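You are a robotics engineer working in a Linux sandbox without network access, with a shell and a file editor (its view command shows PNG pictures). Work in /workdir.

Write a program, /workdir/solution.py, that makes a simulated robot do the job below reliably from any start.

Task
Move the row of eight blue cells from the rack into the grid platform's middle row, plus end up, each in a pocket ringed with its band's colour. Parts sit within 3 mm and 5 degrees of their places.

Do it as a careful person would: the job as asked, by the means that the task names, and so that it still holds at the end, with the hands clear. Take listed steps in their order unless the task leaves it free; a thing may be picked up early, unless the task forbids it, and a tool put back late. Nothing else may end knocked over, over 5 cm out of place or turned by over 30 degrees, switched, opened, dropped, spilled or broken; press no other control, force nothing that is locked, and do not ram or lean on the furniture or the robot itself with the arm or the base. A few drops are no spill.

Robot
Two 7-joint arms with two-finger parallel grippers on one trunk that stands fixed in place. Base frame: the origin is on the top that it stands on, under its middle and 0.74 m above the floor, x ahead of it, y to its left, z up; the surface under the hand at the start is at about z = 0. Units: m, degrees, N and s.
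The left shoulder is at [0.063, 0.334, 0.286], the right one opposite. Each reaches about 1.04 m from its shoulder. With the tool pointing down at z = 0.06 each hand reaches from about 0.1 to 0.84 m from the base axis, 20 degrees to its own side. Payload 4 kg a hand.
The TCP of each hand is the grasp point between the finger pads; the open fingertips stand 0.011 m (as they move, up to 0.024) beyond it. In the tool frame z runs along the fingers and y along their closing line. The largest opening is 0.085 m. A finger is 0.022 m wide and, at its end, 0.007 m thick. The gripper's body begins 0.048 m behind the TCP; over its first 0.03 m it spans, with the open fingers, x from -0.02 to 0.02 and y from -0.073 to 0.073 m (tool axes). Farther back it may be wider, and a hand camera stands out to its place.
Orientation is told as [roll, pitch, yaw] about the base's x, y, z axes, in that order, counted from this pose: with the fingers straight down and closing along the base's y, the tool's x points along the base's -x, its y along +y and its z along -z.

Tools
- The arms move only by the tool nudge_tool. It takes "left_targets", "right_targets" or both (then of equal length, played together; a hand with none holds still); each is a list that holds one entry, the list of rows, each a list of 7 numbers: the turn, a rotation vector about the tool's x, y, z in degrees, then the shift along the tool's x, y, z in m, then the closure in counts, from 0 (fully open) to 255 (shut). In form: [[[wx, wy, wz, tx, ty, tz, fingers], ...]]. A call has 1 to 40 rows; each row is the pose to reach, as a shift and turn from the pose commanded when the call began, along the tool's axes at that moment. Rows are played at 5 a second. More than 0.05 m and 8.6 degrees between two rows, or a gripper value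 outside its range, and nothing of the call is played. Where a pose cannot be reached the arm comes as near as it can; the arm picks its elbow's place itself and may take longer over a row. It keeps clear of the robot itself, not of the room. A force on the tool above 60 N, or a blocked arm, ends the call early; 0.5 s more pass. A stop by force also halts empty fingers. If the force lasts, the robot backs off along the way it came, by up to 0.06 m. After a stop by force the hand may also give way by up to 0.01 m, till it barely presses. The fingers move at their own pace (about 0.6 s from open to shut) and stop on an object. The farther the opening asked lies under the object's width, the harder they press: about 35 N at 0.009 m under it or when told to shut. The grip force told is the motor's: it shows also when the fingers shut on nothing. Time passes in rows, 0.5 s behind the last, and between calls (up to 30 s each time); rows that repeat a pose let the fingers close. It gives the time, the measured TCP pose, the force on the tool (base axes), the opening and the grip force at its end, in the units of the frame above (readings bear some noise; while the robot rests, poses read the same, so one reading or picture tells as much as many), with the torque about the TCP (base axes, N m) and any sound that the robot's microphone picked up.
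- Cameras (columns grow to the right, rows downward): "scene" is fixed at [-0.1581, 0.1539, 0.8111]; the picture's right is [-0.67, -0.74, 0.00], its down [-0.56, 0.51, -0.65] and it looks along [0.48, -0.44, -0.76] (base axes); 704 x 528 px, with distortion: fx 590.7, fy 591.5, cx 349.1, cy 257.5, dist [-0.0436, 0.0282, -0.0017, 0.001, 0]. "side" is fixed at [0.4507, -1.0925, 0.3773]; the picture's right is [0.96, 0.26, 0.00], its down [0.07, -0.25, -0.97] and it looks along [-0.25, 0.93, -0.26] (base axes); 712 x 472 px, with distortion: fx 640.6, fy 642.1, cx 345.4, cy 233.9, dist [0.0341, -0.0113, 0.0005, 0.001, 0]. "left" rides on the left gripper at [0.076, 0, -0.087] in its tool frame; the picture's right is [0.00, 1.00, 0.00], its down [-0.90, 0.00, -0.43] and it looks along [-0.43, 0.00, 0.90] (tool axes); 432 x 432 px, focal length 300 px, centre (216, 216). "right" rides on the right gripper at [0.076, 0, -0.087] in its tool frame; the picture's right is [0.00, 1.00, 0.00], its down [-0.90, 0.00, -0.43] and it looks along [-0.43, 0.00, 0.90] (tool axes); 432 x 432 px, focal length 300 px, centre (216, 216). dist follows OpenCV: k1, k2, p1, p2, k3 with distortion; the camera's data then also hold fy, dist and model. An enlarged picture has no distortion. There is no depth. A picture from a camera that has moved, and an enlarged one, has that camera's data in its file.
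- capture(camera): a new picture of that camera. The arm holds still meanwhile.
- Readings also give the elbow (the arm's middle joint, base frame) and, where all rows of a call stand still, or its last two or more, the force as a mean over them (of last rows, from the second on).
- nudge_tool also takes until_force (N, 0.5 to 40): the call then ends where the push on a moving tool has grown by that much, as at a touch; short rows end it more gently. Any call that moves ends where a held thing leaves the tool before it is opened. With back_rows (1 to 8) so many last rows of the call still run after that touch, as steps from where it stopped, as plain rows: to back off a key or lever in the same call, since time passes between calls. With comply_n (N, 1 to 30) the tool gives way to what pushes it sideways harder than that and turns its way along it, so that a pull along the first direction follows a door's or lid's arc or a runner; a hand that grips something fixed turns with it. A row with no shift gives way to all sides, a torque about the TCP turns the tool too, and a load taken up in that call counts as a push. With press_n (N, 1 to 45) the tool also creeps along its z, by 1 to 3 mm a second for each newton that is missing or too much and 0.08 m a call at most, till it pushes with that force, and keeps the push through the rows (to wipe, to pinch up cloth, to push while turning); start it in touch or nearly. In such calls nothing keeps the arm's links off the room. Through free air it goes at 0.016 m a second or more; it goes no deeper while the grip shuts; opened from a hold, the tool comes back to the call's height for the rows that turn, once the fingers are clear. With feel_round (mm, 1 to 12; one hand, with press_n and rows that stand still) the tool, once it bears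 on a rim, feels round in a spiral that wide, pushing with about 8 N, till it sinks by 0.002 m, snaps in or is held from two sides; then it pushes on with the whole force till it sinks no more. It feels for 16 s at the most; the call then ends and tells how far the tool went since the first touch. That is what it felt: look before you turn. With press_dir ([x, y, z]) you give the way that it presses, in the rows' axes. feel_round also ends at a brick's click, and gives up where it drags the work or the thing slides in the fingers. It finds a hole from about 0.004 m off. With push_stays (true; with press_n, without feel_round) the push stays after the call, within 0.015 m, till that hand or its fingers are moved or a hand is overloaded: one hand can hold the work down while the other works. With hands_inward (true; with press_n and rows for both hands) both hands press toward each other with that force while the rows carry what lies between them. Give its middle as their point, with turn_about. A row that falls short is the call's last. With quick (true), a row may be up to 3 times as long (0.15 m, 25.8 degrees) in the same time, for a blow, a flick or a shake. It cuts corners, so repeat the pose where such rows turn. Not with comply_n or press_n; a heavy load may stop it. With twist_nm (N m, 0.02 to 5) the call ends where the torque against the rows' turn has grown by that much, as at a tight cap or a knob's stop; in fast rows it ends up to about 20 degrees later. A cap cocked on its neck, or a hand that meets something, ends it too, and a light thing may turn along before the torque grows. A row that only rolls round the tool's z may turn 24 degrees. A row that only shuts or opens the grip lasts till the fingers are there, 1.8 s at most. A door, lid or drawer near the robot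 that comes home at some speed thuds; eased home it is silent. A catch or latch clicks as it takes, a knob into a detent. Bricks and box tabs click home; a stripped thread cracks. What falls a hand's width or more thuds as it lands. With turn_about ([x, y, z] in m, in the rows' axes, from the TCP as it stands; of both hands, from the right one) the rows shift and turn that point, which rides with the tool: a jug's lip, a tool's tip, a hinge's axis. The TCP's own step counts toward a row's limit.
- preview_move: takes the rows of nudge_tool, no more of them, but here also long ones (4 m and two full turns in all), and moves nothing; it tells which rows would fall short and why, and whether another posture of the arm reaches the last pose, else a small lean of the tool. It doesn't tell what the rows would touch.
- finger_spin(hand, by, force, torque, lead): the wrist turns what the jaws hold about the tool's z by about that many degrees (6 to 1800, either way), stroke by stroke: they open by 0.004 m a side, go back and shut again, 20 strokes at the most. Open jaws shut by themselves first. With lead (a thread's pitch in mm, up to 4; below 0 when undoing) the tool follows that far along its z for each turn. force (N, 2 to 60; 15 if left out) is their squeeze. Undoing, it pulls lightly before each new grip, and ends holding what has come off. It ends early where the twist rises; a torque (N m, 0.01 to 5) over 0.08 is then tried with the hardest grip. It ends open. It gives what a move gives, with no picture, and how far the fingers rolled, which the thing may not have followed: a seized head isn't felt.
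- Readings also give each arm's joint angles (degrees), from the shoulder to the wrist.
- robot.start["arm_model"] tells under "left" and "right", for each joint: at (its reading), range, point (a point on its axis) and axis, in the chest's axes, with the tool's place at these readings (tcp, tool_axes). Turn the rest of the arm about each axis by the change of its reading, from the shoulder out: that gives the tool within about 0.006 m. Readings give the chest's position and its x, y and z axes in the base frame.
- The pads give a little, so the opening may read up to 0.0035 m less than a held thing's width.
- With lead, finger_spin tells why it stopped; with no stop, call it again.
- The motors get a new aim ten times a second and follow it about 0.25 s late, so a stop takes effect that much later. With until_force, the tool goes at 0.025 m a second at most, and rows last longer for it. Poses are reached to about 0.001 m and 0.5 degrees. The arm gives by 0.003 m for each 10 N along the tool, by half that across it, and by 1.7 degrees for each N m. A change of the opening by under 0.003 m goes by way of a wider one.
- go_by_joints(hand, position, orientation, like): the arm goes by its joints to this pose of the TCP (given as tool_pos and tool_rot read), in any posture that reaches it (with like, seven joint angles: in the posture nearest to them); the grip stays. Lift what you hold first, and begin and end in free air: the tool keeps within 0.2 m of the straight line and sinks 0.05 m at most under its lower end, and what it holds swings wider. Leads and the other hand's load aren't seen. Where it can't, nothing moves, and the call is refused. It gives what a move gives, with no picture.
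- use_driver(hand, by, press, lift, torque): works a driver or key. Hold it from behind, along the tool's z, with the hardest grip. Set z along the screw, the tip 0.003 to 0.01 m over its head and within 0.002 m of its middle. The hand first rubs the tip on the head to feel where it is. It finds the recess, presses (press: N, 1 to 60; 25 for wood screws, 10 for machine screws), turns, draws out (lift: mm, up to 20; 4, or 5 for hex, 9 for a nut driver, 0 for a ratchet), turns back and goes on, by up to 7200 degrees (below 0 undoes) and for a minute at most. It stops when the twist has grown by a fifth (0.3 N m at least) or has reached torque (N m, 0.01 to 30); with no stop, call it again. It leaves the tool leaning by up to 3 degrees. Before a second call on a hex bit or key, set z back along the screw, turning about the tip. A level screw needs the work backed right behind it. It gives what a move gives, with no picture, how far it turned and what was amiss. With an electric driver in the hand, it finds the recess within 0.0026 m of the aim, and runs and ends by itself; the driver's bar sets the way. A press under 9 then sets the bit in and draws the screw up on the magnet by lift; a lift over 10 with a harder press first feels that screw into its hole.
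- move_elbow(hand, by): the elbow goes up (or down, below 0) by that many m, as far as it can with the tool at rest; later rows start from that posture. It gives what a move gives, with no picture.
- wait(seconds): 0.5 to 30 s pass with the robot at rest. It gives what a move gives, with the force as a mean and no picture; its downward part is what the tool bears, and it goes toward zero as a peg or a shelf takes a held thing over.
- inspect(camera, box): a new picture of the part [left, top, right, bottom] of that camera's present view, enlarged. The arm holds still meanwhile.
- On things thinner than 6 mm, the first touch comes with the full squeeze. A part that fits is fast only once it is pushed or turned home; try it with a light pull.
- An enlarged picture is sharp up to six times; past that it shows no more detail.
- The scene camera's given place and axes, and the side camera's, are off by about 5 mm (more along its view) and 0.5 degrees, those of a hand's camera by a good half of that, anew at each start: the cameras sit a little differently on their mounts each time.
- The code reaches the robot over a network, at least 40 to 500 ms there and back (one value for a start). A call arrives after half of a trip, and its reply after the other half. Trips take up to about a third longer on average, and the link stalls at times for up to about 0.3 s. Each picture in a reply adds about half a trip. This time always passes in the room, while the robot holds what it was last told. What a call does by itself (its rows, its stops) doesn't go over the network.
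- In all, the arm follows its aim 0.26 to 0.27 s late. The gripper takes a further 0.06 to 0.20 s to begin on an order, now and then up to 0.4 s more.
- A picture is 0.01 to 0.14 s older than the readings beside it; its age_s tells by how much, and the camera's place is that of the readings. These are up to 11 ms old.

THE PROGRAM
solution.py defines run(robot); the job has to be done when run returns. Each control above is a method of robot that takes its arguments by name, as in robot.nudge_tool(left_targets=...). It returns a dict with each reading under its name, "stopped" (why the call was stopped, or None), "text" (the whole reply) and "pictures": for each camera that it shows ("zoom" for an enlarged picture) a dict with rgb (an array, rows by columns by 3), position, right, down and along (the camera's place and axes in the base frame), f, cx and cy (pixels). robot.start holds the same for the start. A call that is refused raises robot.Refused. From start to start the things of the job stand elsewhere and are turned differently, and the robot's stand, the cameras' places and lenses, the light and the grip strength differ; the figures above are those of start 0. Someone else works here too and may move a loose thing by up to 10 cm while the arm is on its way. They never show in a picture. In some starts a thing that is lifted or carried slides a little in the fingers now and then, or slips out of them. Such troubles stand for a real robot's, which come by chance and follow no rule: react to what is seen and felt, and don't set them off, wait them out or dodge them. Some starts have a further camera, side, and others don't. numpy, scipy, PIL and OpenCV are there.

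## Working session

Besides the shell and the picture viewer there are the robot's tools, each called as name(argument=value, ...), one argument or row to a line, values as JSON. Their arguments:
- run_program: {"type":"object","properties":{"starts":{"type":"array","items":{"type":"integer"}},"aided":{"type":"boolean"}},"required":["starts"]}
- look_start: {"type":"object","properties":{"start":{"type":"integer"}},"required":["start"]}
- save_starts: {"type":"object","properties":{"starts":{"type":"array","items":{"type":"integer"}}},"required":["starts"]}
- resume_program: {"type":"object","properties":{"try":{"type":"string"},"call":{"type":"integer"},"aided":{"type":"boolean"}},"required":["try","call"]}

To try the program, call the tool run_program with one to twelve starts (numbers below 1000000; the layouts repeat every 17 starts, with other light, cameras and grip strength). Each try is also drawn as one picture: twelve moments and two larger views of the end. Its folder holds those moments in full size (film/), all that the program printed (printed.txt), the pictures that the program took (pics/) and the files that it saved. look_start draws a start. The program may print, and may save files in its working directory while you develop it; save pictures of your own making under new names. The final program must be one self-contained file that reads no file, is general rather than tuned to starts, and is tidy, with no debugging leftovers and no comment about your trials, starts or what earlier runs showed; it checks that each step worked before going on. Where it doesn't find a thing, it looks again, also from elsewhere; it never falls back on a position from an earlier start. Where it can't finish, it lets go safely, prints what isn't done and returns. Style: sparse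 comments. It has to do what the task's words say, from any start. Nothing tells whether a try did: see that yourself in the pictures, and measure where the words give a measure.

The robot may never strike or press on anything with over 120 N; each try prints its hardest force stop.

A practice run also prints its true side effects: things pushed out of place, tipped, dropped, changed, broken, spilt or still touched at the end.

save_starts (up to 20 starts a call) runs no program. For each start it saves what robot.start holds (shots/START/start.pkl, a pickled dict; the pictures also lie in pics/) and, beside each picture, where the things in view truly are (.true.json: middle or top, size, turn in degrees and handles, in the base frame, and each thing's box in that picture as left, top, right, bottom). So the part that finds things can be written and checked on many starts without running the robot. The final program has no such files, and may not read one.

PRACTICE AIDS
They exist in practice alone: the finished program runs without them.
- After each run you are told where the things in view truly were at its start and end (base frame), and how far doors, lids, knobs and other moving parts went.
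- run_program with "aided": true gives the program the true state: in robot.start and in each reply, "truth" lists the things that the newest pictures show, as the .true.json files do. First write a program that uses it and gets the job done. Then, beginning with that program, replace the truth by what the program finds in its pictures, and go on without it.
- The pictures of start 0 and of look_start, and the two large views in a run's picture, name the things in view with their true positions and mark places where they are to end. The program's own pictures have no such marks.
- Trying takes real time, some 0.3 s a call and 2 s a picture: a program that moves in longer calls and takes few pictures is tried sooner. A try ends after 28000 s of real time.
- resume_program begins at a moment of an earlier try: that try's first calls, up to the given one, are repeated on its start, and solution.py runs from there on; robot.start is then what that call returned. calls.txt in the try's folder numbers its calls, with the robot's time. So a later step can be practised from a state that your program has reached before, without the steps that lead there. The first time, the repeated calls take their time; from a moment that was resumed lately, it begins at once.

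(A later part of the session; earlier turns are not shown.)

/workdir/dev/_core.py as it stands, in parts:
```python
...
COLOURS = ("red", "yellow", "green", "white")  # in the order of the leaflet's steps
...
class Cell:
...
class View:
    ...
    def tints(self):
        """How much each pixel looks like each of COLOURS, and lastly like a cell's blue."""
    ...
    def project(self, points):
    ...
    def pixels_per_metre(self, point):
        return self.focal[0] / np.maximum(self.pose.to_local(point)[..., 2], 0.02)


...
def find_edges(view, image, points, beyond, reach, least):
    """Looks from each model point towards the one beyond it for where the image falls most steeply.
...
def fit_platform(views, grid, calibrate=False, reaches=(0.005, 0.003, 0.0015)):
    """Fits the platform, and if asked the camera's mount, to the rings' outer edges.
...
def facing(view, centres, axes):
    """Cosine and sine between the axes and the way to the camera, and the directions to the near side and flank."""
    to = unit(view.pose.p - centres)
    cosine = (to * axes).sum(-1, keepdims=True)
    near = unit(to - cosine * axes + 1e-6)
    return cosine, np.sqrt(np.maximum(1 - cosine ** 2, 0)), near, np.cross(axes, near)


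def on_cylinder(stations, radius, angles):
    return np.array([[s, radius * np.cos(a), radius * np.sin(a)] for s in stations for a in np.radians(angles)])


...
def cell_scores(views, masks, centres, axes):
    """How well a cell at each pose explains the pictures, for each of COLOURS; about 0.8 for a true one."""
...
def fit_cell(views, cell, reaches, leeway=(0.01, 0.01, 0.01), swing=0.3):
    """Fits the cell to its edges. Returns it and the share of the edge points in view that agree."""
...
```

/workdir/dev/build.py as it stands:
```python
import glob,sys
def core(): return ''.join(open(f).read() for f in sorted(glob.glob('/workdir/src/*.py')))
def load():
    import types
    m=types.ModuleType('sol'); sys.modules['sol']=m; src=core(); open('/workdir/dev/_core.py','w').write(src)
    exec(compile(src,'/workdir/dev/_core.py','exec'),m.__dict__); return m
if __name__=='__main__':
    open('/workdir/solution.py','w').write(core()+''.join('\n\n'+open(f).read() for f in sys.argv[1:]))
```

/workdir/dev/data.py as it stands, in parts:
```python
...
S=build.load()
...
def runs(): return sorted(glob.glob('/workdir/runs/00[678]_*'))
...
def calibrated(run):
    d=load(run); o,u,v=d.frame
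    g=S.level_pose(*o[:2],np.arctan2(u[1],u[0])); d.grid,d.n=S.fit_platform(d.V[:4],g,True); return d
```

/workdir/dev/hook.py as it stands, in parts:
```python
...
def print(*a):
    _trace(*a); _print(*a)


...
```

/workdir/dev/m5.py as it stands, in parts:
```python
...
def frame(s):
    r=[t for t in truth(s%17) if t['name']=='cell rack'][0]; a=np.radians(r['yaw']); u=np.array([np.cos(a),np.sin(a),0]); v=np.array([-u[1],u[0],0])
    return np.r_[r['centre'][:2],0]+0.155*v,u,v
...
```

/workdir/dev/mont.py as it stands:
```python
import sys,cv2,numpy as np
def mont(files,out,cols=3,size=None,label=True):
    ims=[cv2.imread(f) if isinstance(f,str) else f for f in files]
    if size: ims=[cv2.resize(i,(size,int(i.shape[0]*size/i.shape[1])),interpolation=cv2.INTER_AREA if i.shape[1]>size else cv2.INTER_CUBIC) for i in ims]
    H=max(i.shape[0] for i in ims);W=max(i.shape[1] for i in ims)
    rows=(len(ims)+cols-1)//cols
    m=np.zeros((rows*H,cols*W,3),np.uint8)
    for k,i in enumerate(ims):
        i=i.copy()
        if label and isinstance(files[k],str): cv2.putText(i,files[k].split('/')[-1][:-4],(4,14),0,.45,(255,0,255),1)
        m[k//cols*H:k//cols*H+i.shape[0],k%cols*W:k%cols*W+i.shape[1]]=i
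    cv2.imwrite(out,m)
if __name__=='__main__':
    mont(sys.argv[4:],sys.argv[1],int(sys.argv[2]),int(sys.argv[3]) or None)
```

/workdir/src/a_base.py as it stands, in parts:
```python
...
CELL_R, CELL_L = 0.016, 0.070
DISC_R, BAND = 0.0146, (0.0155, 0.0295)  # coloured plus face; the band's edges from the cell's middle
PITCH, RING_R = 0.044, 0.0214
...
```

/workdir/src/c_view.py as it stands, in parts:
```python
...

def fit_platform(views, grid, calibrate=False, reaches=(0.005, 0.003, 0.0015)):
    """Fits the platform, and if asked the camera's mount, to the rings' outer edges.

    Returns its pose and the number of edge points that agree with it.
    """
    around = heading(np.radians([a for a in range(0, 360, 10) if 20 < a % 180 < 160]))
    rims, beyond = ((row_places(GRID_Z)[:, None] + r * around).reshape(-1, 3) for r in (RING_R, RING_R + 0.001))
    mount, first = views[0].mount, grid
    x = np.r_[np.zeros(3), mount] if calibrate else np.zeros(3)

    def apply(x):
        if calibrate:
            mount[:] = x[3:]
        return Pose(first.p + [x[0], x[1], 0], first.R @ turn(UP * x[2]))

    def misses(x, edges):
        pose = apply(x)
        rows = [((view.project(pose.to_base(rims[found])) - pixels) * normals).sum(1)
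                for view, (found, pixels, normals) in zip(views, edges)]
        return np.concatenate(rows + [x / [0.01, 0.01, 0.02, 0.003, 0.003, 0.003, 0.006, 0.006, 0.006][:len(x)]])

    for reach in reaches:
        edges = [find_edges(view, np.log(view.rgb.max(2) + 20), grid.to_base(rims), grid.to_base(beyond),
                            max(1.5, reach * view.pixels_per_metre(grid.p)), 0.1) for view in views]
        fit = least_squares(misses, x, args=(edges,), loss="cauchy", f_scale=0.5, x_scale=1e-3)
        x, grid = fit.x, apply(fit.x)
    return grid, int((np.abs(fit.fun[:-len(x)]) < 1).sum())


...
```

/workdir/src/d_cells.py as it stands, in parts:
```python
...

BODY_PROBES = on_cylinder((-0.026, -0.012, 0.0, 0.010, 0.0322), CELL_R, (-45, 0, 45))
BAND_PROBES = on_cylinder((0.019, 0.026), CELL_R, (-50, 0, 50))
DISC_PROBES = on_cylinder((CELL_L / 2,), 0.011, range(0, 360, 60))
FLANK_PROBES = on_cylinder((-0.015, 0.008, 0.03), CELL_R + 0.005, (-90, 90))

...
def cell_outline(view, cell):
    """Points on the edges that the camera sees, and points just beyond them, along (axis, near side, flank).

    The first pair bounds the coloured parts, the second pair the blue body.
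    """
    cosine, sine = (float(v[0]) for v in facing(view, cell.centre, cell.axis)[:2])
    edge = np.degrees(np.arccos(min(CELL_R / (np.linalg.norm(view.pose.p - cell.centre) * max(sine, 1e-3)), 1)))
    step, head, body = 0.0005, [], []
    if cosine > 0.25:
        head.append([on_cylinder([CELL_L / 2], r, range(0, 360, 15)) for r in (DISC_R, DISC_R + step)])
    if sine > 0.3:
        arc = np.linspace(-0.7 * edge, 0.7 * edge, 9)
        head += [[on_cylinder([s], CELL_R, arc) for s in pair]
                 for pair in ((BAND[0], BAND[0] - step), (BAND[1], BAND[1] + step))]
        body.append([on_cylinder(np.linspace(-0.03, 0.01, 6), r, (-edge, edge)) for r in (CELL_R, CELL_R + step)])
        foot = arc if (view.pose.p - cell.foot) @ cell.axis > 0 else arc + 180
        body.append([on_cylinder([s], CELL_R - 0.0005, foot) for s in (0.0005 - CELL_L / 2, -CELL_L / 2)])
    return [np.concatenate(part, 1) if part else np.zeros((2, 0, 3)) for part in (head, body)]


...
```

View /workdir/view/a.png

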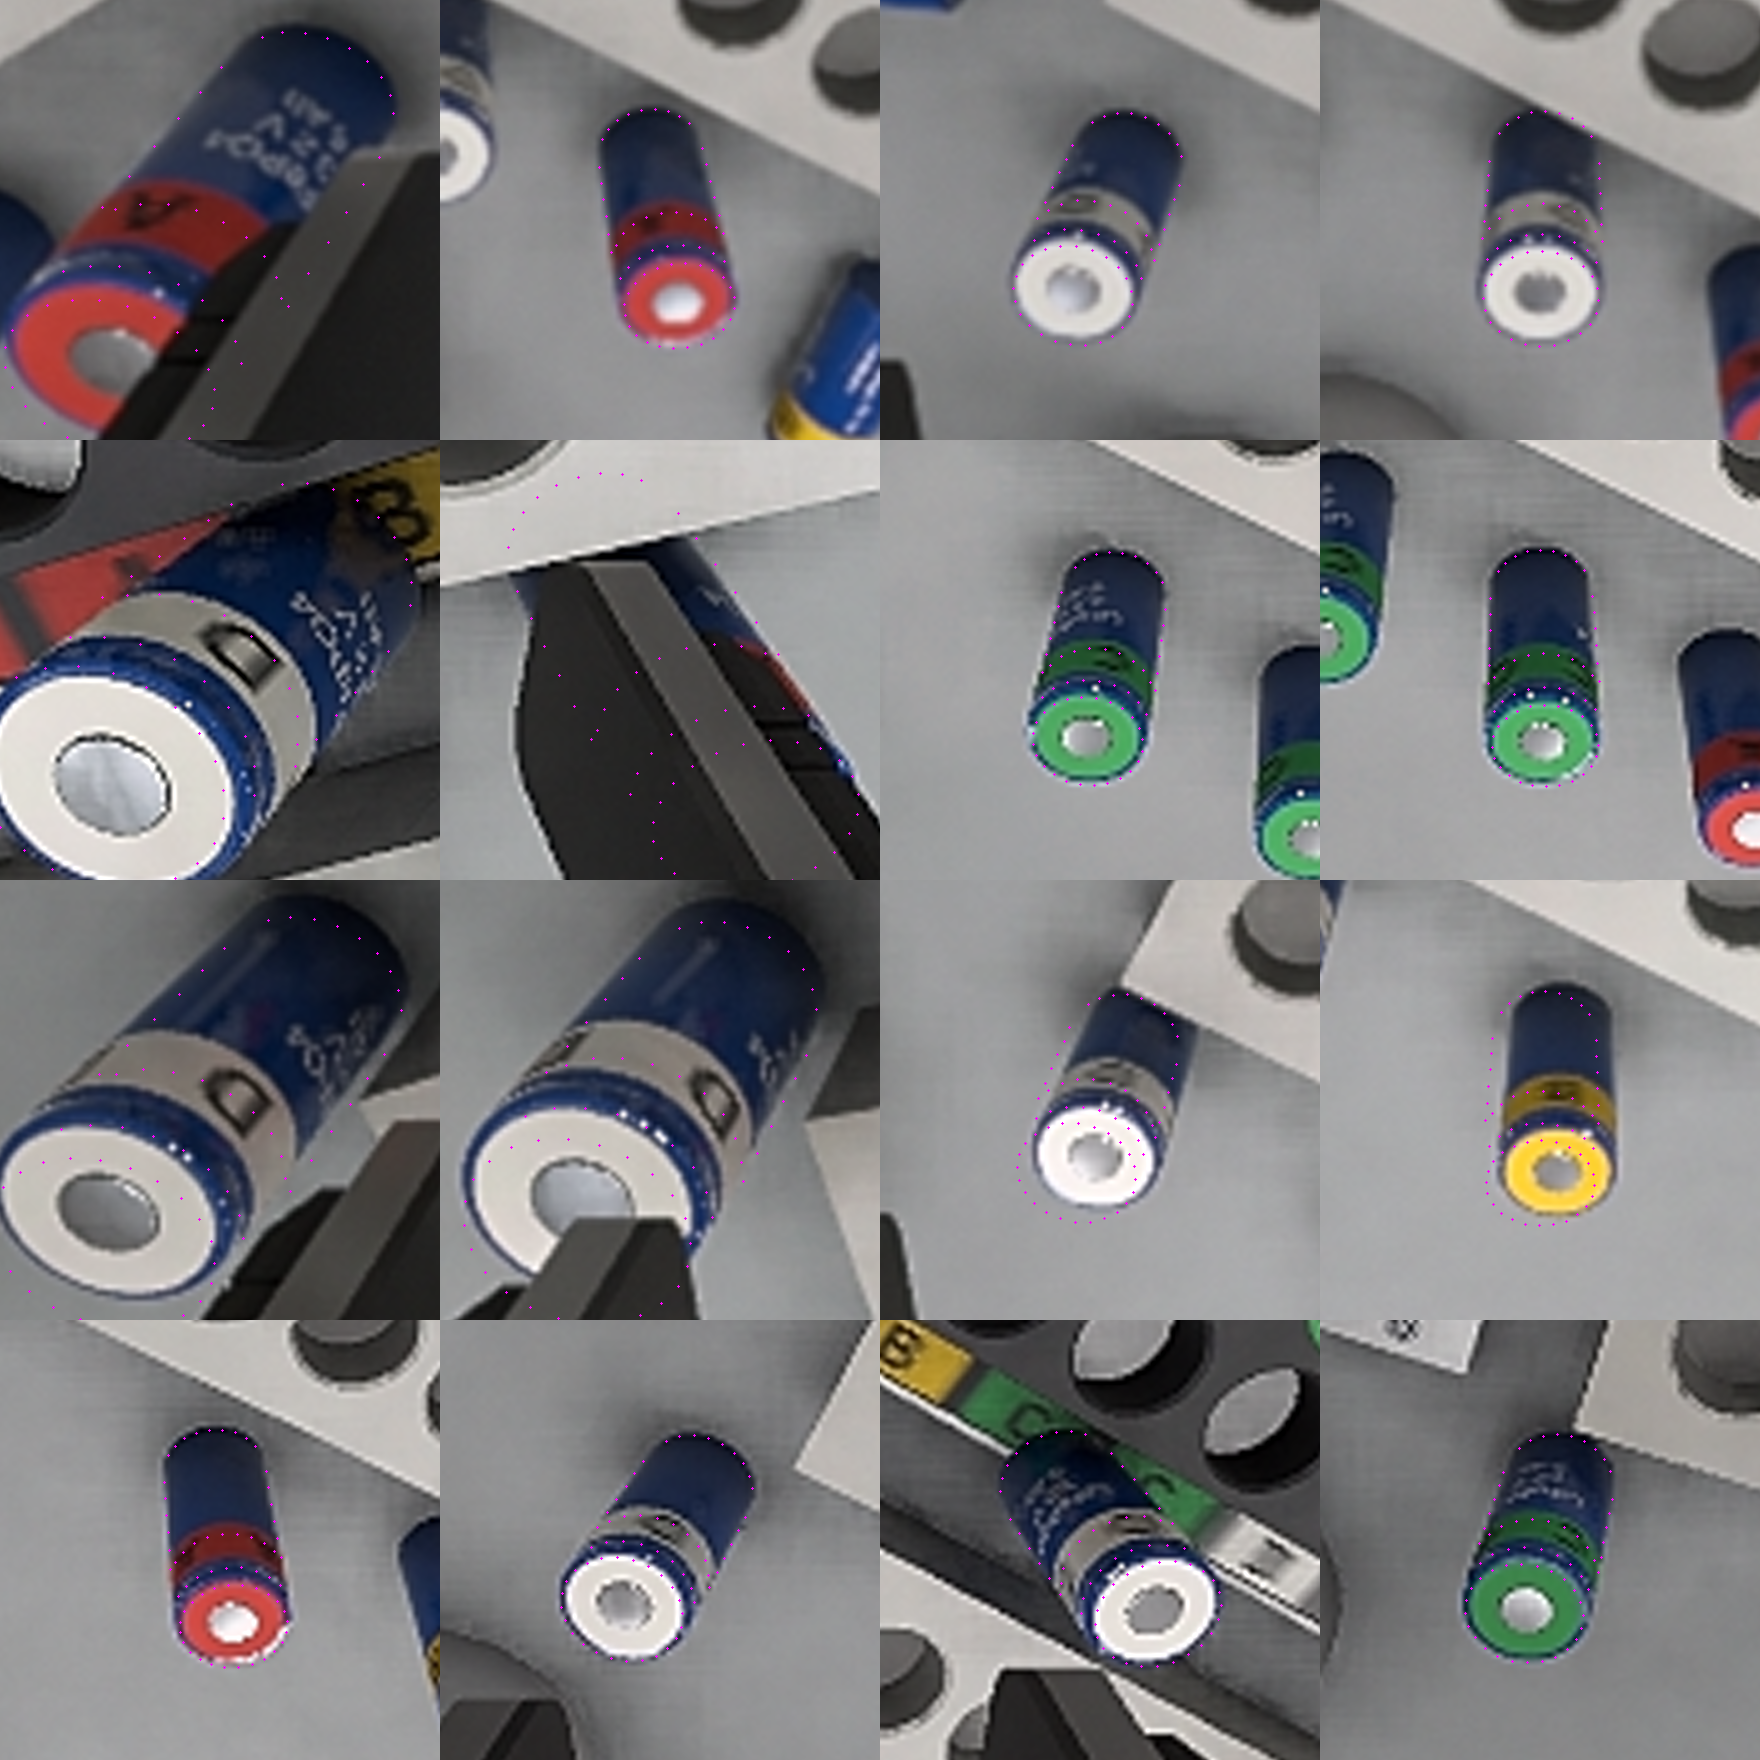

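```bash
cd /workdir/dev; cat > t_dim.py <<'E'
from t_cells import *
from scipy.optimize import least_squares
np.set_printoptions(precision=2)
for run in runs():
    d=calibrated(run); o,u,v=d.frame; off=d.grid.p-o
    C=[S.Cell(np.array(t['centre'])+off,S.UP,'red') for t in d.cells if t['tilt']<2]
    x=np.r_[.032,.0142,.010,.025,-.0345,np.zeros(2*len(C))]
    def pts(x,j,V,kind,ang,step=0):
        c=C[j].centre+[x[5+2*j],x[6+2*j],0]; fr=np.array([S.UP,*S.facing(V,c,S.UP)[2:]])
        s,r=[(x[0],x[1]+step),(x[2]-step,.016),(x[3]+step,.016),(x[4]-step,.0155)][kind]
        return c+S.on_cylinder([s],r,ang)@fr
    for reach in(.002,.001):
        E=[]
        for V in d.V:
            r,g,b=np.moveaxis(V.rgb,2,0)
            for j,c in enumerate(C):
                sn=S.facing(V,c.centre,c.axis)[1][0]; k=V.pixels_per_metre(c.centre)
                for kind in range(4):
                    if kind and sn<.4: continue
                    ang=np.arange(0,360,15) if kind==0 else np.linspace(-55,55,9)
                    f,px,n=S.find_edges(V,r+g-b if kind<3 else b-(r+g)/2,pts(x,j,V,kind,ang),pts(x,j,V,kind,ang,.0005),max(1.5,reach*k),5 if kind<3 else 2.5)
                    if f.any(): E.append((j,V,kind,ang[f],px,n))
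        x=least_squares(lambda x:np.concatenate([((V.project(pts(x,j,V,kind,a))-px)*n).sum(1) for j,V,kind,a,px,n in E]),x,loss='cauchy',f_scale=.5,x_scale=1e-3,max_nfev=8).x
    print(d.s,x[:5]*1e3,'mount',d.mount[:3]*1e3,'xy',np.abs(x[5:]).mean()*1e3)
E
python3 t_dim.py; python3 - <<'E'
import sys; sys.path.insert(0,'/workdir/dev')
from data import *
for run in runs():
    if run.endswith(('25','22','19')):
        d=calibrated(run); print(d.s,[ (np.round((S.fit_platform([V],d.grid,reaches=(.004,.002))[0].p-d.grid.p)[:2]*1e3,1)) for V in d.V], [p.get('age_s') for n,k,r in d.log if r.get('pictures') for p in r['pictures'].values()])
E
cat /workdir/runs/007_start25/trace.txt
```

```text
0 [ 31.98  14.02  10.31  25.41 -35.73] mount [-0.87 -4.09  1.74] xy 0.3947157884545361
15 [ 31.11  13.82   9.71  24.38 -35.86] mount [-2.28 -2.32  6.35] xy 0.5343525933479241
7 [ 31.77  14.09   9.87  25.02 -35.31] mount [ 0.4  -5.66  2.19] xy 0.25166339798880577
18 [ 31.75  14.05   9.73  24.71 -34.97] mount [-1.5  -2.48 -1.11] xy 0.3071509181992858
19 [ 32.07  13.84  10.73  25.12 -36.37] mount [ 0.23 -1.88 -0.98] xy 0.7008333667801978
20 [ 32.25  14.    10.5   25.21 -35.71] mount [-1.28 -0.12 -1.81] xy 0.41450599854746856
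21 [ 32.24  13.93  10.69  25.24 -33.93] mount [ 1.84 -5.11 -1.75] xy 0.7241611262632478
22 [ 31.32  14.03   9.57  24.5  -35.28] mount [-0.56 -4.16  4.34] xy 0.7524869351544203
23 [ 31.95  14.08  10.26  25.1  -34.5 ] mount [-4.19 -1.86  5.97] xy 0.5643669716196954
25 [ 33.61  14.12  12.    26.39 -30.91] mount [-0.19  0.29  0.81] xy 1.0715956800194206
17 [ 32.22  14.02  10.36  25.46 -35.95] mount [ 0.02 -1.19 -0.47] xy 0.3370158590046635
26 [ 32.61  14.02  10.91  25.39 -35.89] mount [1.79 0.76 1.19] xy 0.07921523702442497
30 [ 32.73  14.    11.19  25.7  -33.29] mount [-0.68  0.12 -2.64] xy 0.8723348470432677
31 [ 32.14  13.98  10.45  25.3  -35.46] mount [-0.48 -1.48  5.74] xy 0.3375695572594826
19 [array([-0.1, -0. ]), array([0.2, 0. ]), array([-0. , -0.1]), array([0., 0.]), array([-0.1, -0.4]), array([ 0.1, -0.3]), array([ 0.2, -0.7])] [0.026, 0.041, 0.045, 0.014, 0.074, 0.024, 0.038, 0.026]
22 [array([0.5, 0.3]), array([0.2, 0.4]), array([-0.3, -0.3]), array([-0.5,  0.1]), array([0.8, 0.1]), array([ 2. , -0.2]), array([0.7, 0.7])] [0.049, 0.024, 0.038, 0.038, 0.081, 0.053, 0.041, 0.041]
25 [array([0.4, 0.5]), array([-0.2, -0.1]), array([ 0.1, -0. ]), array([-1.9, -0.4]), array([-1.8, -0.9]), array([-1.6, -1.1]), array([0., 0.])] [0.041, 0.034, 0.036, 0.026, 0.052, 0.045, 0.043, 0.043]
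0.34539396 0.29999998 [ 0.348 -0.02   0.   ]
   #1 nudge l 11  t 4.7 [0.4485, 0.242, 0.4197] [29.7, 11.8, 22.8, 73.1, -4.6, 96.0, 138.2] 0.085 [0.2, -0.3, 0.5] 
stop 0 True swivel 1.65084001558182
   #2 nudge r 22  t 9.9 [0.4815, -0.2629, 0.3094] [6.7, 16.8, -3.2, 86.0, 1.2, 77.3, -23.0] 0.0855 [0.5, -0.2, -0.2] 
   #3 nudge r 15  t 13.8 [0.4803, -0.0895, 0.3024] [13.4, 27.0, -26.6, 75.1, 11.7, 80.6, 50.5] 0.0855 [-0.9, 0.2, -0.7] 
   #4 capture {'camera': 'right'} 
stop 0 True swivel 15.50237804888302
   #5 nudge r 12  t 17.5 [0.5359, -0.1392, 0.2996] [17.5, 28.7, -7.2, 70.0, 3.5, 81.2, -14.5] 0.0855 [-0.8, -0.2, 0.6] 
   #6 capture {'camera': 'right'} 
stop 0 True swivel 5.705536550878739
   #7 nudge r 10  t 20.7 [0.2643, -0.1623, 0.3004] [23.3, -4.6, -14.1, 112.0, -1.4, 72.4, -17.0] 0.0855 [-0.4, -0.1, 0.4] 
   #8 capture {'camera': 'right'} 
stop 0 True swivel 0.819109791150298
   #9 nudge r 15  t 25.0 [0.1865, -0.0962, 0.3002] [37.9, -4.1, -21.6, 111.5, -1.4, 72.6, 61.4] 0.0855 [-0.2, -0.2, -0.1] 
   #10 capture {'camera': 'right'} 
   #11 capture {'camera': 'scene'} 
   #12 nudge r 7  t 28.2 [0.2313, -0.1196, 0.149] [35.2, 10.6, -17.2, 130.3, 4.4, 39.7, 23.8] 0.0855 [-0.1, -0.1, -0.1] 
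   #13 capture {'camera': 'right'} 
   #14 nudge r 3  t 30.1 [0.2804, -0.1297, 0.1508] [31.2, 13.1, -13.2, 126.0, 5.1, 41.4, 22.9] 0.0855 [0.9, 0.3, 0.2] 
   #15 capture {'camera': 'right'} 
   #16 nudge r 6  t 32.8 [0.408, -0.2571, 0.1479] [10.5, 19.1, -1.2, 117.0, 0.3, 43.9, 29.1] 0.0855 [0.0, -0.5, -0.2] 
   #17 capture {'camera': 'right'} 
real 54 cpu 1
```

```bash
cd /workdir; python3 - <<'E'
s=open('src/a_base.py').read()
s=s.replace("DISC_R, BAND = 0.0146, (0.0155, 0.0295)  # coloured plus face; the band's edges from the cell's middle","DISC_R, DISC, BAND = 0.014, 0.032, (0.0103, 0.0252)  # the coloured plus face and band, from the cell's middle")
open('src/a_base.py','w').write(s)
s=open('src/d_cells.py').read()
s=s.replace("(-0.026, -0.012, 0.0, 0.010, 0.0322)","(-0.028, -0.016, -0.005, 0.005, 0.0283)").replace("(0.019, 0.026)","(0.014, 0.0215)").replace("on_cylinder((CELL_L / 2,), 0.011,","on_cylinder((DISC,), 0.0105,").replace("(-0.015, 0.008, 0.03)","(-0.018, 0.003, 0.025)")
s=s.replace("on_cylinder([CELL_L / 2], r,","on_cylinder([DISC], r,").replace("np.linspace(-0.03, 0.01, 6)","np.linspace(-0.03, 0.006, 6)")
open('src/d_cells.py','w').write(s)
s=open('src/c_view.py').read()
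s=s.replace('loss="cauchy", f_scale=0.5, x_scale=1e-3)','loss="cauchy", f_scale=400 * reach, x_scale=1e-3)').replace("reaches=(0.005, 0.003, 0.0015)","reaches=(0.006, 0.004, 0.0025, 0.0015)")
open('src/c_view.py','w').write(s)
E
cd dev; python3 - <<'E'
from data import *
for run in runs():
    d=calibrated(run); print(d.s,d.n,np.round(d.mount[:3]*1e3,1),np.round((d.grid.p-d.frame[0])[:2]*1e3,1),*[ (np.round((S.fit_platform([V],d.grid,reaches=(.004,.002))[0].p-d.grid.p)[:2]*1e3,1)) for V in d.V])
E
```

```text
0 561 [-0.9 -4.3  1.6] [0.7 0.4] [ 0.2 -0.2] [-0.  -0.2] [-0.2  0.1] [-0.2  0.1] [0. 0.] [0. 0.] [-0.3  0.8]
15 595 [-2.2 -2.6  6.2] [-1.9 -1.5] [0.2 0. ] [ 0.3 -0. ] [-0.3 -0.1] [-0.3 -0.1] [-1.  -0.6] [0.1 0.5] [-0.7  0.4]
7 577 [ 0.2 -6.1  1.9] [ 0.3 -0.9] [ 0.3 -0.1] [ 0.1 -0.1] [-0.2  0.1] [-0.3  0.1] [ 0.  -0.3] [-0.1  0.1] [ 0.1 -0.4]
18 574 [-1.3 -2.  -1. ] [0.5 0. ] [ 0.4 -0.1] [ 0.4 -0. ] [-0.3  0. ] [-0.3  0.1] [ 0.1 -0.7] [ 0.6 -0.3] [ 0.3 -1.1]
19 613 [ 0.2 -1.9 -1. ] [-0.9  2.5] [-0.1 -0. ] [0.2 0. ] [-0.  -0.1] [0. 0.] [-0.1 -0.4] [ 0.1 -0.3] [ 0.2 -0.7]
20 600 [-1.3  0.  -1.7] [ 0.3 -0.1] [ 0. -0.] [0.1 0.2] [-0.1 -0.1] [-0.  0.] [-0. -0.] [-0.  -0.2] [-0.1  0. ]
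21 593 [ 1.9 -5.1 -1.9] [-1.2 -0.1] [0.3 0.2] [0.2 0.2] [-0.3 -0.1] [-0.3 -0.1] [ 0.6 -0.5] [ 0.7 -0.8] [ 0.9 -0.6]
22 579 [-0.4 -3.9  4.3] [-1.4 -0. ] [0.4 0.2] [0.3 0.3] [-0.3 -0.3] [-0.4  0. ] [0.6 0.1] [ 1.9 -0.2] [0.5 0.7]
23 590 [-4.  -2.   5.9] [1.3 1.7] [0.2 0. ] [ 0.1 -0.1] [-0.2 -0.1] [-0.2 -0.1] [0.1 0.3] [-0.1  0.2] [-0.5 -0.2]
25 604 [-0.3  0.2  1.6] [0.6 2.1] [0. 0.] [ 0.2 -0.1] [-0.1 -0.1] [-0. -0.] [0.  0.3] [0.2 0.4] [0. 0.]
17 589 [ 0.1 -1.3 -0.5] [0.2 1. ] [ 0.1 -0.1] [-0.1 -0.1] [-0.1  0.1] [-0.1  0. ] [0. 0.] [0. 0.] [-0.   0.1]
26 609 [1.9 0.8 1.2] [-0.2  0.8] [-0.1 -0. ] [0. 0.] [ 0.1 -0.1] [0. 0.] [-0.3  0.4] [-0.2  0.1] [-0.1  0.3]
30 627 [-0.7  0.3 -2.5] [-1.3  0.6] [ 0.3 -0.1] [-0.3 -0.2] [-0.1  0.3] [-0.2 -0. ] [-0.4  0.4] [0.1 0.4] [0. 0.]
31 588 [-0.5 -1.6  5.7] [-0.3  0.7] [0.2 0.1] [-0.2  0.2] [-0.1 -0.2] [-0.1  0. ] [ 0.4 -0.1] [ 0.3 -0.3] [0.6 0.1]
```

```bash
cd /workdir/dev; python3 t_cells.py
```

```text
0 8 10.2s y 0.95 0.90 e2 z-1 t87/90 | w 0.90 0.83 e1 z1 t1/0 | g 0.92 0.86 e2 z-1 t91/90 | g 0.82 0.75 e0 z0 t1/0 | w 0.83 0.83 e0 z0 t1/0 | w!! 0.58 0.34 e12 z-3 t171/0 | r 0.81 0.85 e1 z0 t1/0 | r 0.61 0.82 e1 z-1 t0/0 RRYYGGWW 0.88
15 7 14.2s w 0.91 0.86 e2 z-2 t87/90 | w 0.95 0.88 e0 z0 t33/33 | g 0.74 0.70 e1 z-0 t1/0 | g 0.86 0.58 e1 z0 t1/0 | r 0.80 0.72 e1 z-1 t1/0 | y 0.65 0.79 e1 z-0 t1/0 | r 0.71 0.68 e1 z-0 t1/0 RRYYGGWW 0.88
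7 9 11.4s w 0.92 0.84 e1 z-1 t25/25 | y 0.86 0.86 e0 z1 t1/0 | w!! 0.66 0.33 e20 z-24 t83/0 | w!! 0.71 0.35 e22 z-0 t30/21 | w 0.64 0.64 e2 z1 t4/0 | w!! 0.58 0.31 e17 z16 t165/0 | r 0.73 0.75 e1 z-1 t0/0 | g 0.82 0.63 e0 z-0 t24/21 | y 0.66 0.85 e0 z-0 t1/0 RRYYGGWW 0.90
18 7 7.1s w 0.92 0.90 e0 z0 t1/0 | w 0.90 0.86 e0 z1 t1/0 | g 0.94 0.76 e1 z-1 t29/29 | g 0.94 0.74 e1 z-0 t32/31 | r 0.82 0.79 e0 z0 t0/0 | y 0.71 0.81 e0 z-1 t0/0 | w!! 0.55 0.43 e17 z8 t171/0 RRYYGGWW 0.90
19 8 7.9s g 0.93 0.89 e1 z-1 t1/0 | g 0.93 0.85 e1 z-1 t1/0 | w 0.84 0.87 e1 z-0 t0/0 | r 0.82 0.76 e1 z-1 t1/0 | w 0.94 0.95 e1 z-0 t27/26 | r 0.94 0.87 e1 z-1 t1/0 | y 0.92 0.90 e2 z-0 t29/28 | y 0.85 0.87 e1 z0 t1/0 RRYYGGWW 0.88
20 7 15.7s w 0.88 0.89 e0 z0 t1/0 | w 0.82 0.82 e2 z0 t2/0 | y 0.85 0.85 e0 z-0 t1/0 | g 0.95 0.92 e1 z-0 t35/33 | r 0.81 0.79 e1 z-1 t1/0 | r 0.90 0.85 e0 z-0 t1/0 | w!! 0.55 0.32 e10 z-2 t25/0 RRYYGGWW 0.90
21 7 9.6s g 0.89 0.68 e1 z0 t1/0 | y 0.88 0.88 e1 z1 t1/0 | w 0.94 0.88 e0 z-0 t29/29 | r 0.94 0.79 e1 z-1 t37/35 | g 0.77 0.57 e2 z1 t2/0 | w 0.71 0.72 e0 z-0 t2/0 | r 0.62 0.72 e2 z0 t1/0 RRYYGGWW 0.90
22 6 11.3s g 0.82 0.72 e1 z-1 t1/0 | y 0.78 0.85 e1 z-0 t1/0 | g 0.89 0.69 e1 z1 t1/0 | y 0.69 0.81 e1 z-0 t1/0 | r 0.73 0.79 e1 z-1 t0/0 | w 0.62 0.76 e1 z-0 t1/0 RRYYGGWW 0.92
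23 8 9.7s w 0.88 0.83 e1 z0 t0/0 | g 0.89 0.81 e1 z0 t1/0 | w 0.95 0.92 e1 z-1 t28/28 | g 0.94 0.86 e2 z-0 t25/25 | y 0.91 0.89 e1 z0 t1/0 | r 0.93 0.87 e2 z-1 t31/30 | r 0.90 0.80 e0 z0 t0/0 | y 0.72 0.83 e1 z-0 t1/0 RRYYGGWW 0.88
25 8 8.5s w 0.90 0.86 e1 z0 t0/0 | y 0.91 0.87 e1 z0 t1/0 | g 0.91 0.88 e2 z-1 t28/27 | r 0.87 0.84 e1 z-0 t29/28 | w 0.82 0.81 e1 z0 t1/0 | g 0.75 0.75 e1 z-0 t1/0 | y 0.84 0.83 e0 z0 t1/0 | r 0.85 0.80 e1 z-0 t1/0 RRYYGGWW 0.88
17 7 10.3s g 0.93 0.86 e2 z-2 t89/90 | y 0.95 0.87 e2 z-2 t87/90 | w 0.93 0.86 e1 z0 t0/0 | g 0.80 0.82 e1 z-0 t1/0 | w 0.87 0.85 e1 z0 t0/0 | r 0.85 0.88 e0 z-0 t0/0 | r 0.75 0.79 e1 z-0 t0/0 RRYYGGWW 0.88
26 7 10.3s r 0.92 0.81 e0 z-0 t1/0 | w 0.93 0.92 e0 z0 t1/0 | g 0.96 0.90 e1 z-0 t24/23 | y 0.87 0.89 e0 z0 t0/0 | w 0.78 0.86 e0 z0 t1/0 | g 0.85 0.81 e0 z-0 t0/0 | y 0.61 0.69 e2 z0 t5/0 RRYYGGWW 0.88
30 8 10.4s w 0.85 0.81 e1 z1 t2/0 | r 0.92 0.83 e1 z-0 t28/28 | g 0.79 0.65 e2 z1 t1/0 | r 0.70 0.67 e0 z0 t1/0 | w!! 0.67 0.31 e20 z-12 t50/0 | w 0.75 0.74 e1 z1 t1/0 | y 0.84 0.80 e1 z1 t1/0 | g 0.79 0.48 e5 z0 t7/0 RRYYGGWW 0.88
31 8 6.9s g 0.90 0.82 e1 z-0 t0/0 | g 0.88 0.82 e1 z0 t1/0 | y 0.93 0.92 e1 z-0 t30/29 | w 0.85 0.86 e1 z0 t1/0 | r 0.77 0.76 e0 z-0 t0/0 | y 0.90 0.90 e0 z0 t0/0 | w 0.76 0.78 e1 z0 t1/0 | r 0.65 0.69 e2 z0 t5/0 RRYYGGWW 0.91
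```

```bash
cd /workdir/dev; cat > t_miss.py <<'E'
from t_cells import *
ims=[]
for run in runs():
    s=int(run.split('start')[-1])
    if s not in [int(a) for a in sys.argv[1:]]: continue
    d=calibrated(run); o,u,v=d.frame; off=d.grid.p-o; V=d.V[:4]
    for t in d.cells:
        if t['tilt']>2: continue
        c=S.Cell(np.array(t['centre'])+off,S.UP,t['name'].split('-')[0]); k=S.COLOURS.index(c.colour)
        sc=S.cell_scores(V,[x.free for x in V],c.centre[None],c.axis[None])[0]
        if sc[k]<.62:
            print(s,c.colour,np.round(sc*100),[round(float(S.cell_scores([x],[x.free],c.centre[None],c.axis[None])[0,k]),2) for x in V],'agree %.2f'%S.fit_cell(V,c,(.004,.002))[1])
            for x in V:
                q=np.int32(x.project(c.centre)); 
                for im in(x.rgb[...,::-1],255*x.tints[...,[4,3,k]]*x.free[...,None]):
                    im=np.pad(np.uint8(np.clip(im,0,255)),((600,600),(600,600),(0,0))); qq=np.clip(q,-500,900)+600
                    ims.append(cv2.resize(im[qq[1]-40:qq[1]+40,qq[0]-40:qq[0]+40],(200,200),interpolation=cv2.INTER_CUBIC))
mont(ims[:64],'/workdir/view/a.png',8)
E
python3 t_miss.py 22 17 26 20 18
```

```text
18 yellow [-2. 50. -2.  8.] [0.33, 0.54, 0.24, 0.53] agree 0.77
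22 red [53. -4. -4.  3.] [0.38, 0.49, 0.46, 0.55] agree 0.68
22 white [ 0.  0.  0. 55.] [0.61, 0.29, 0.0, 0.0] agree 0.78
22 white [-2.  0.  0. 61.] [0.56, 0.57, 0.38, 0.63] agree 0.74
26 yellow [ 0. 62.  0.  5.] [0.61, 0.53, 0.0, 0.0] agree 0.69
```

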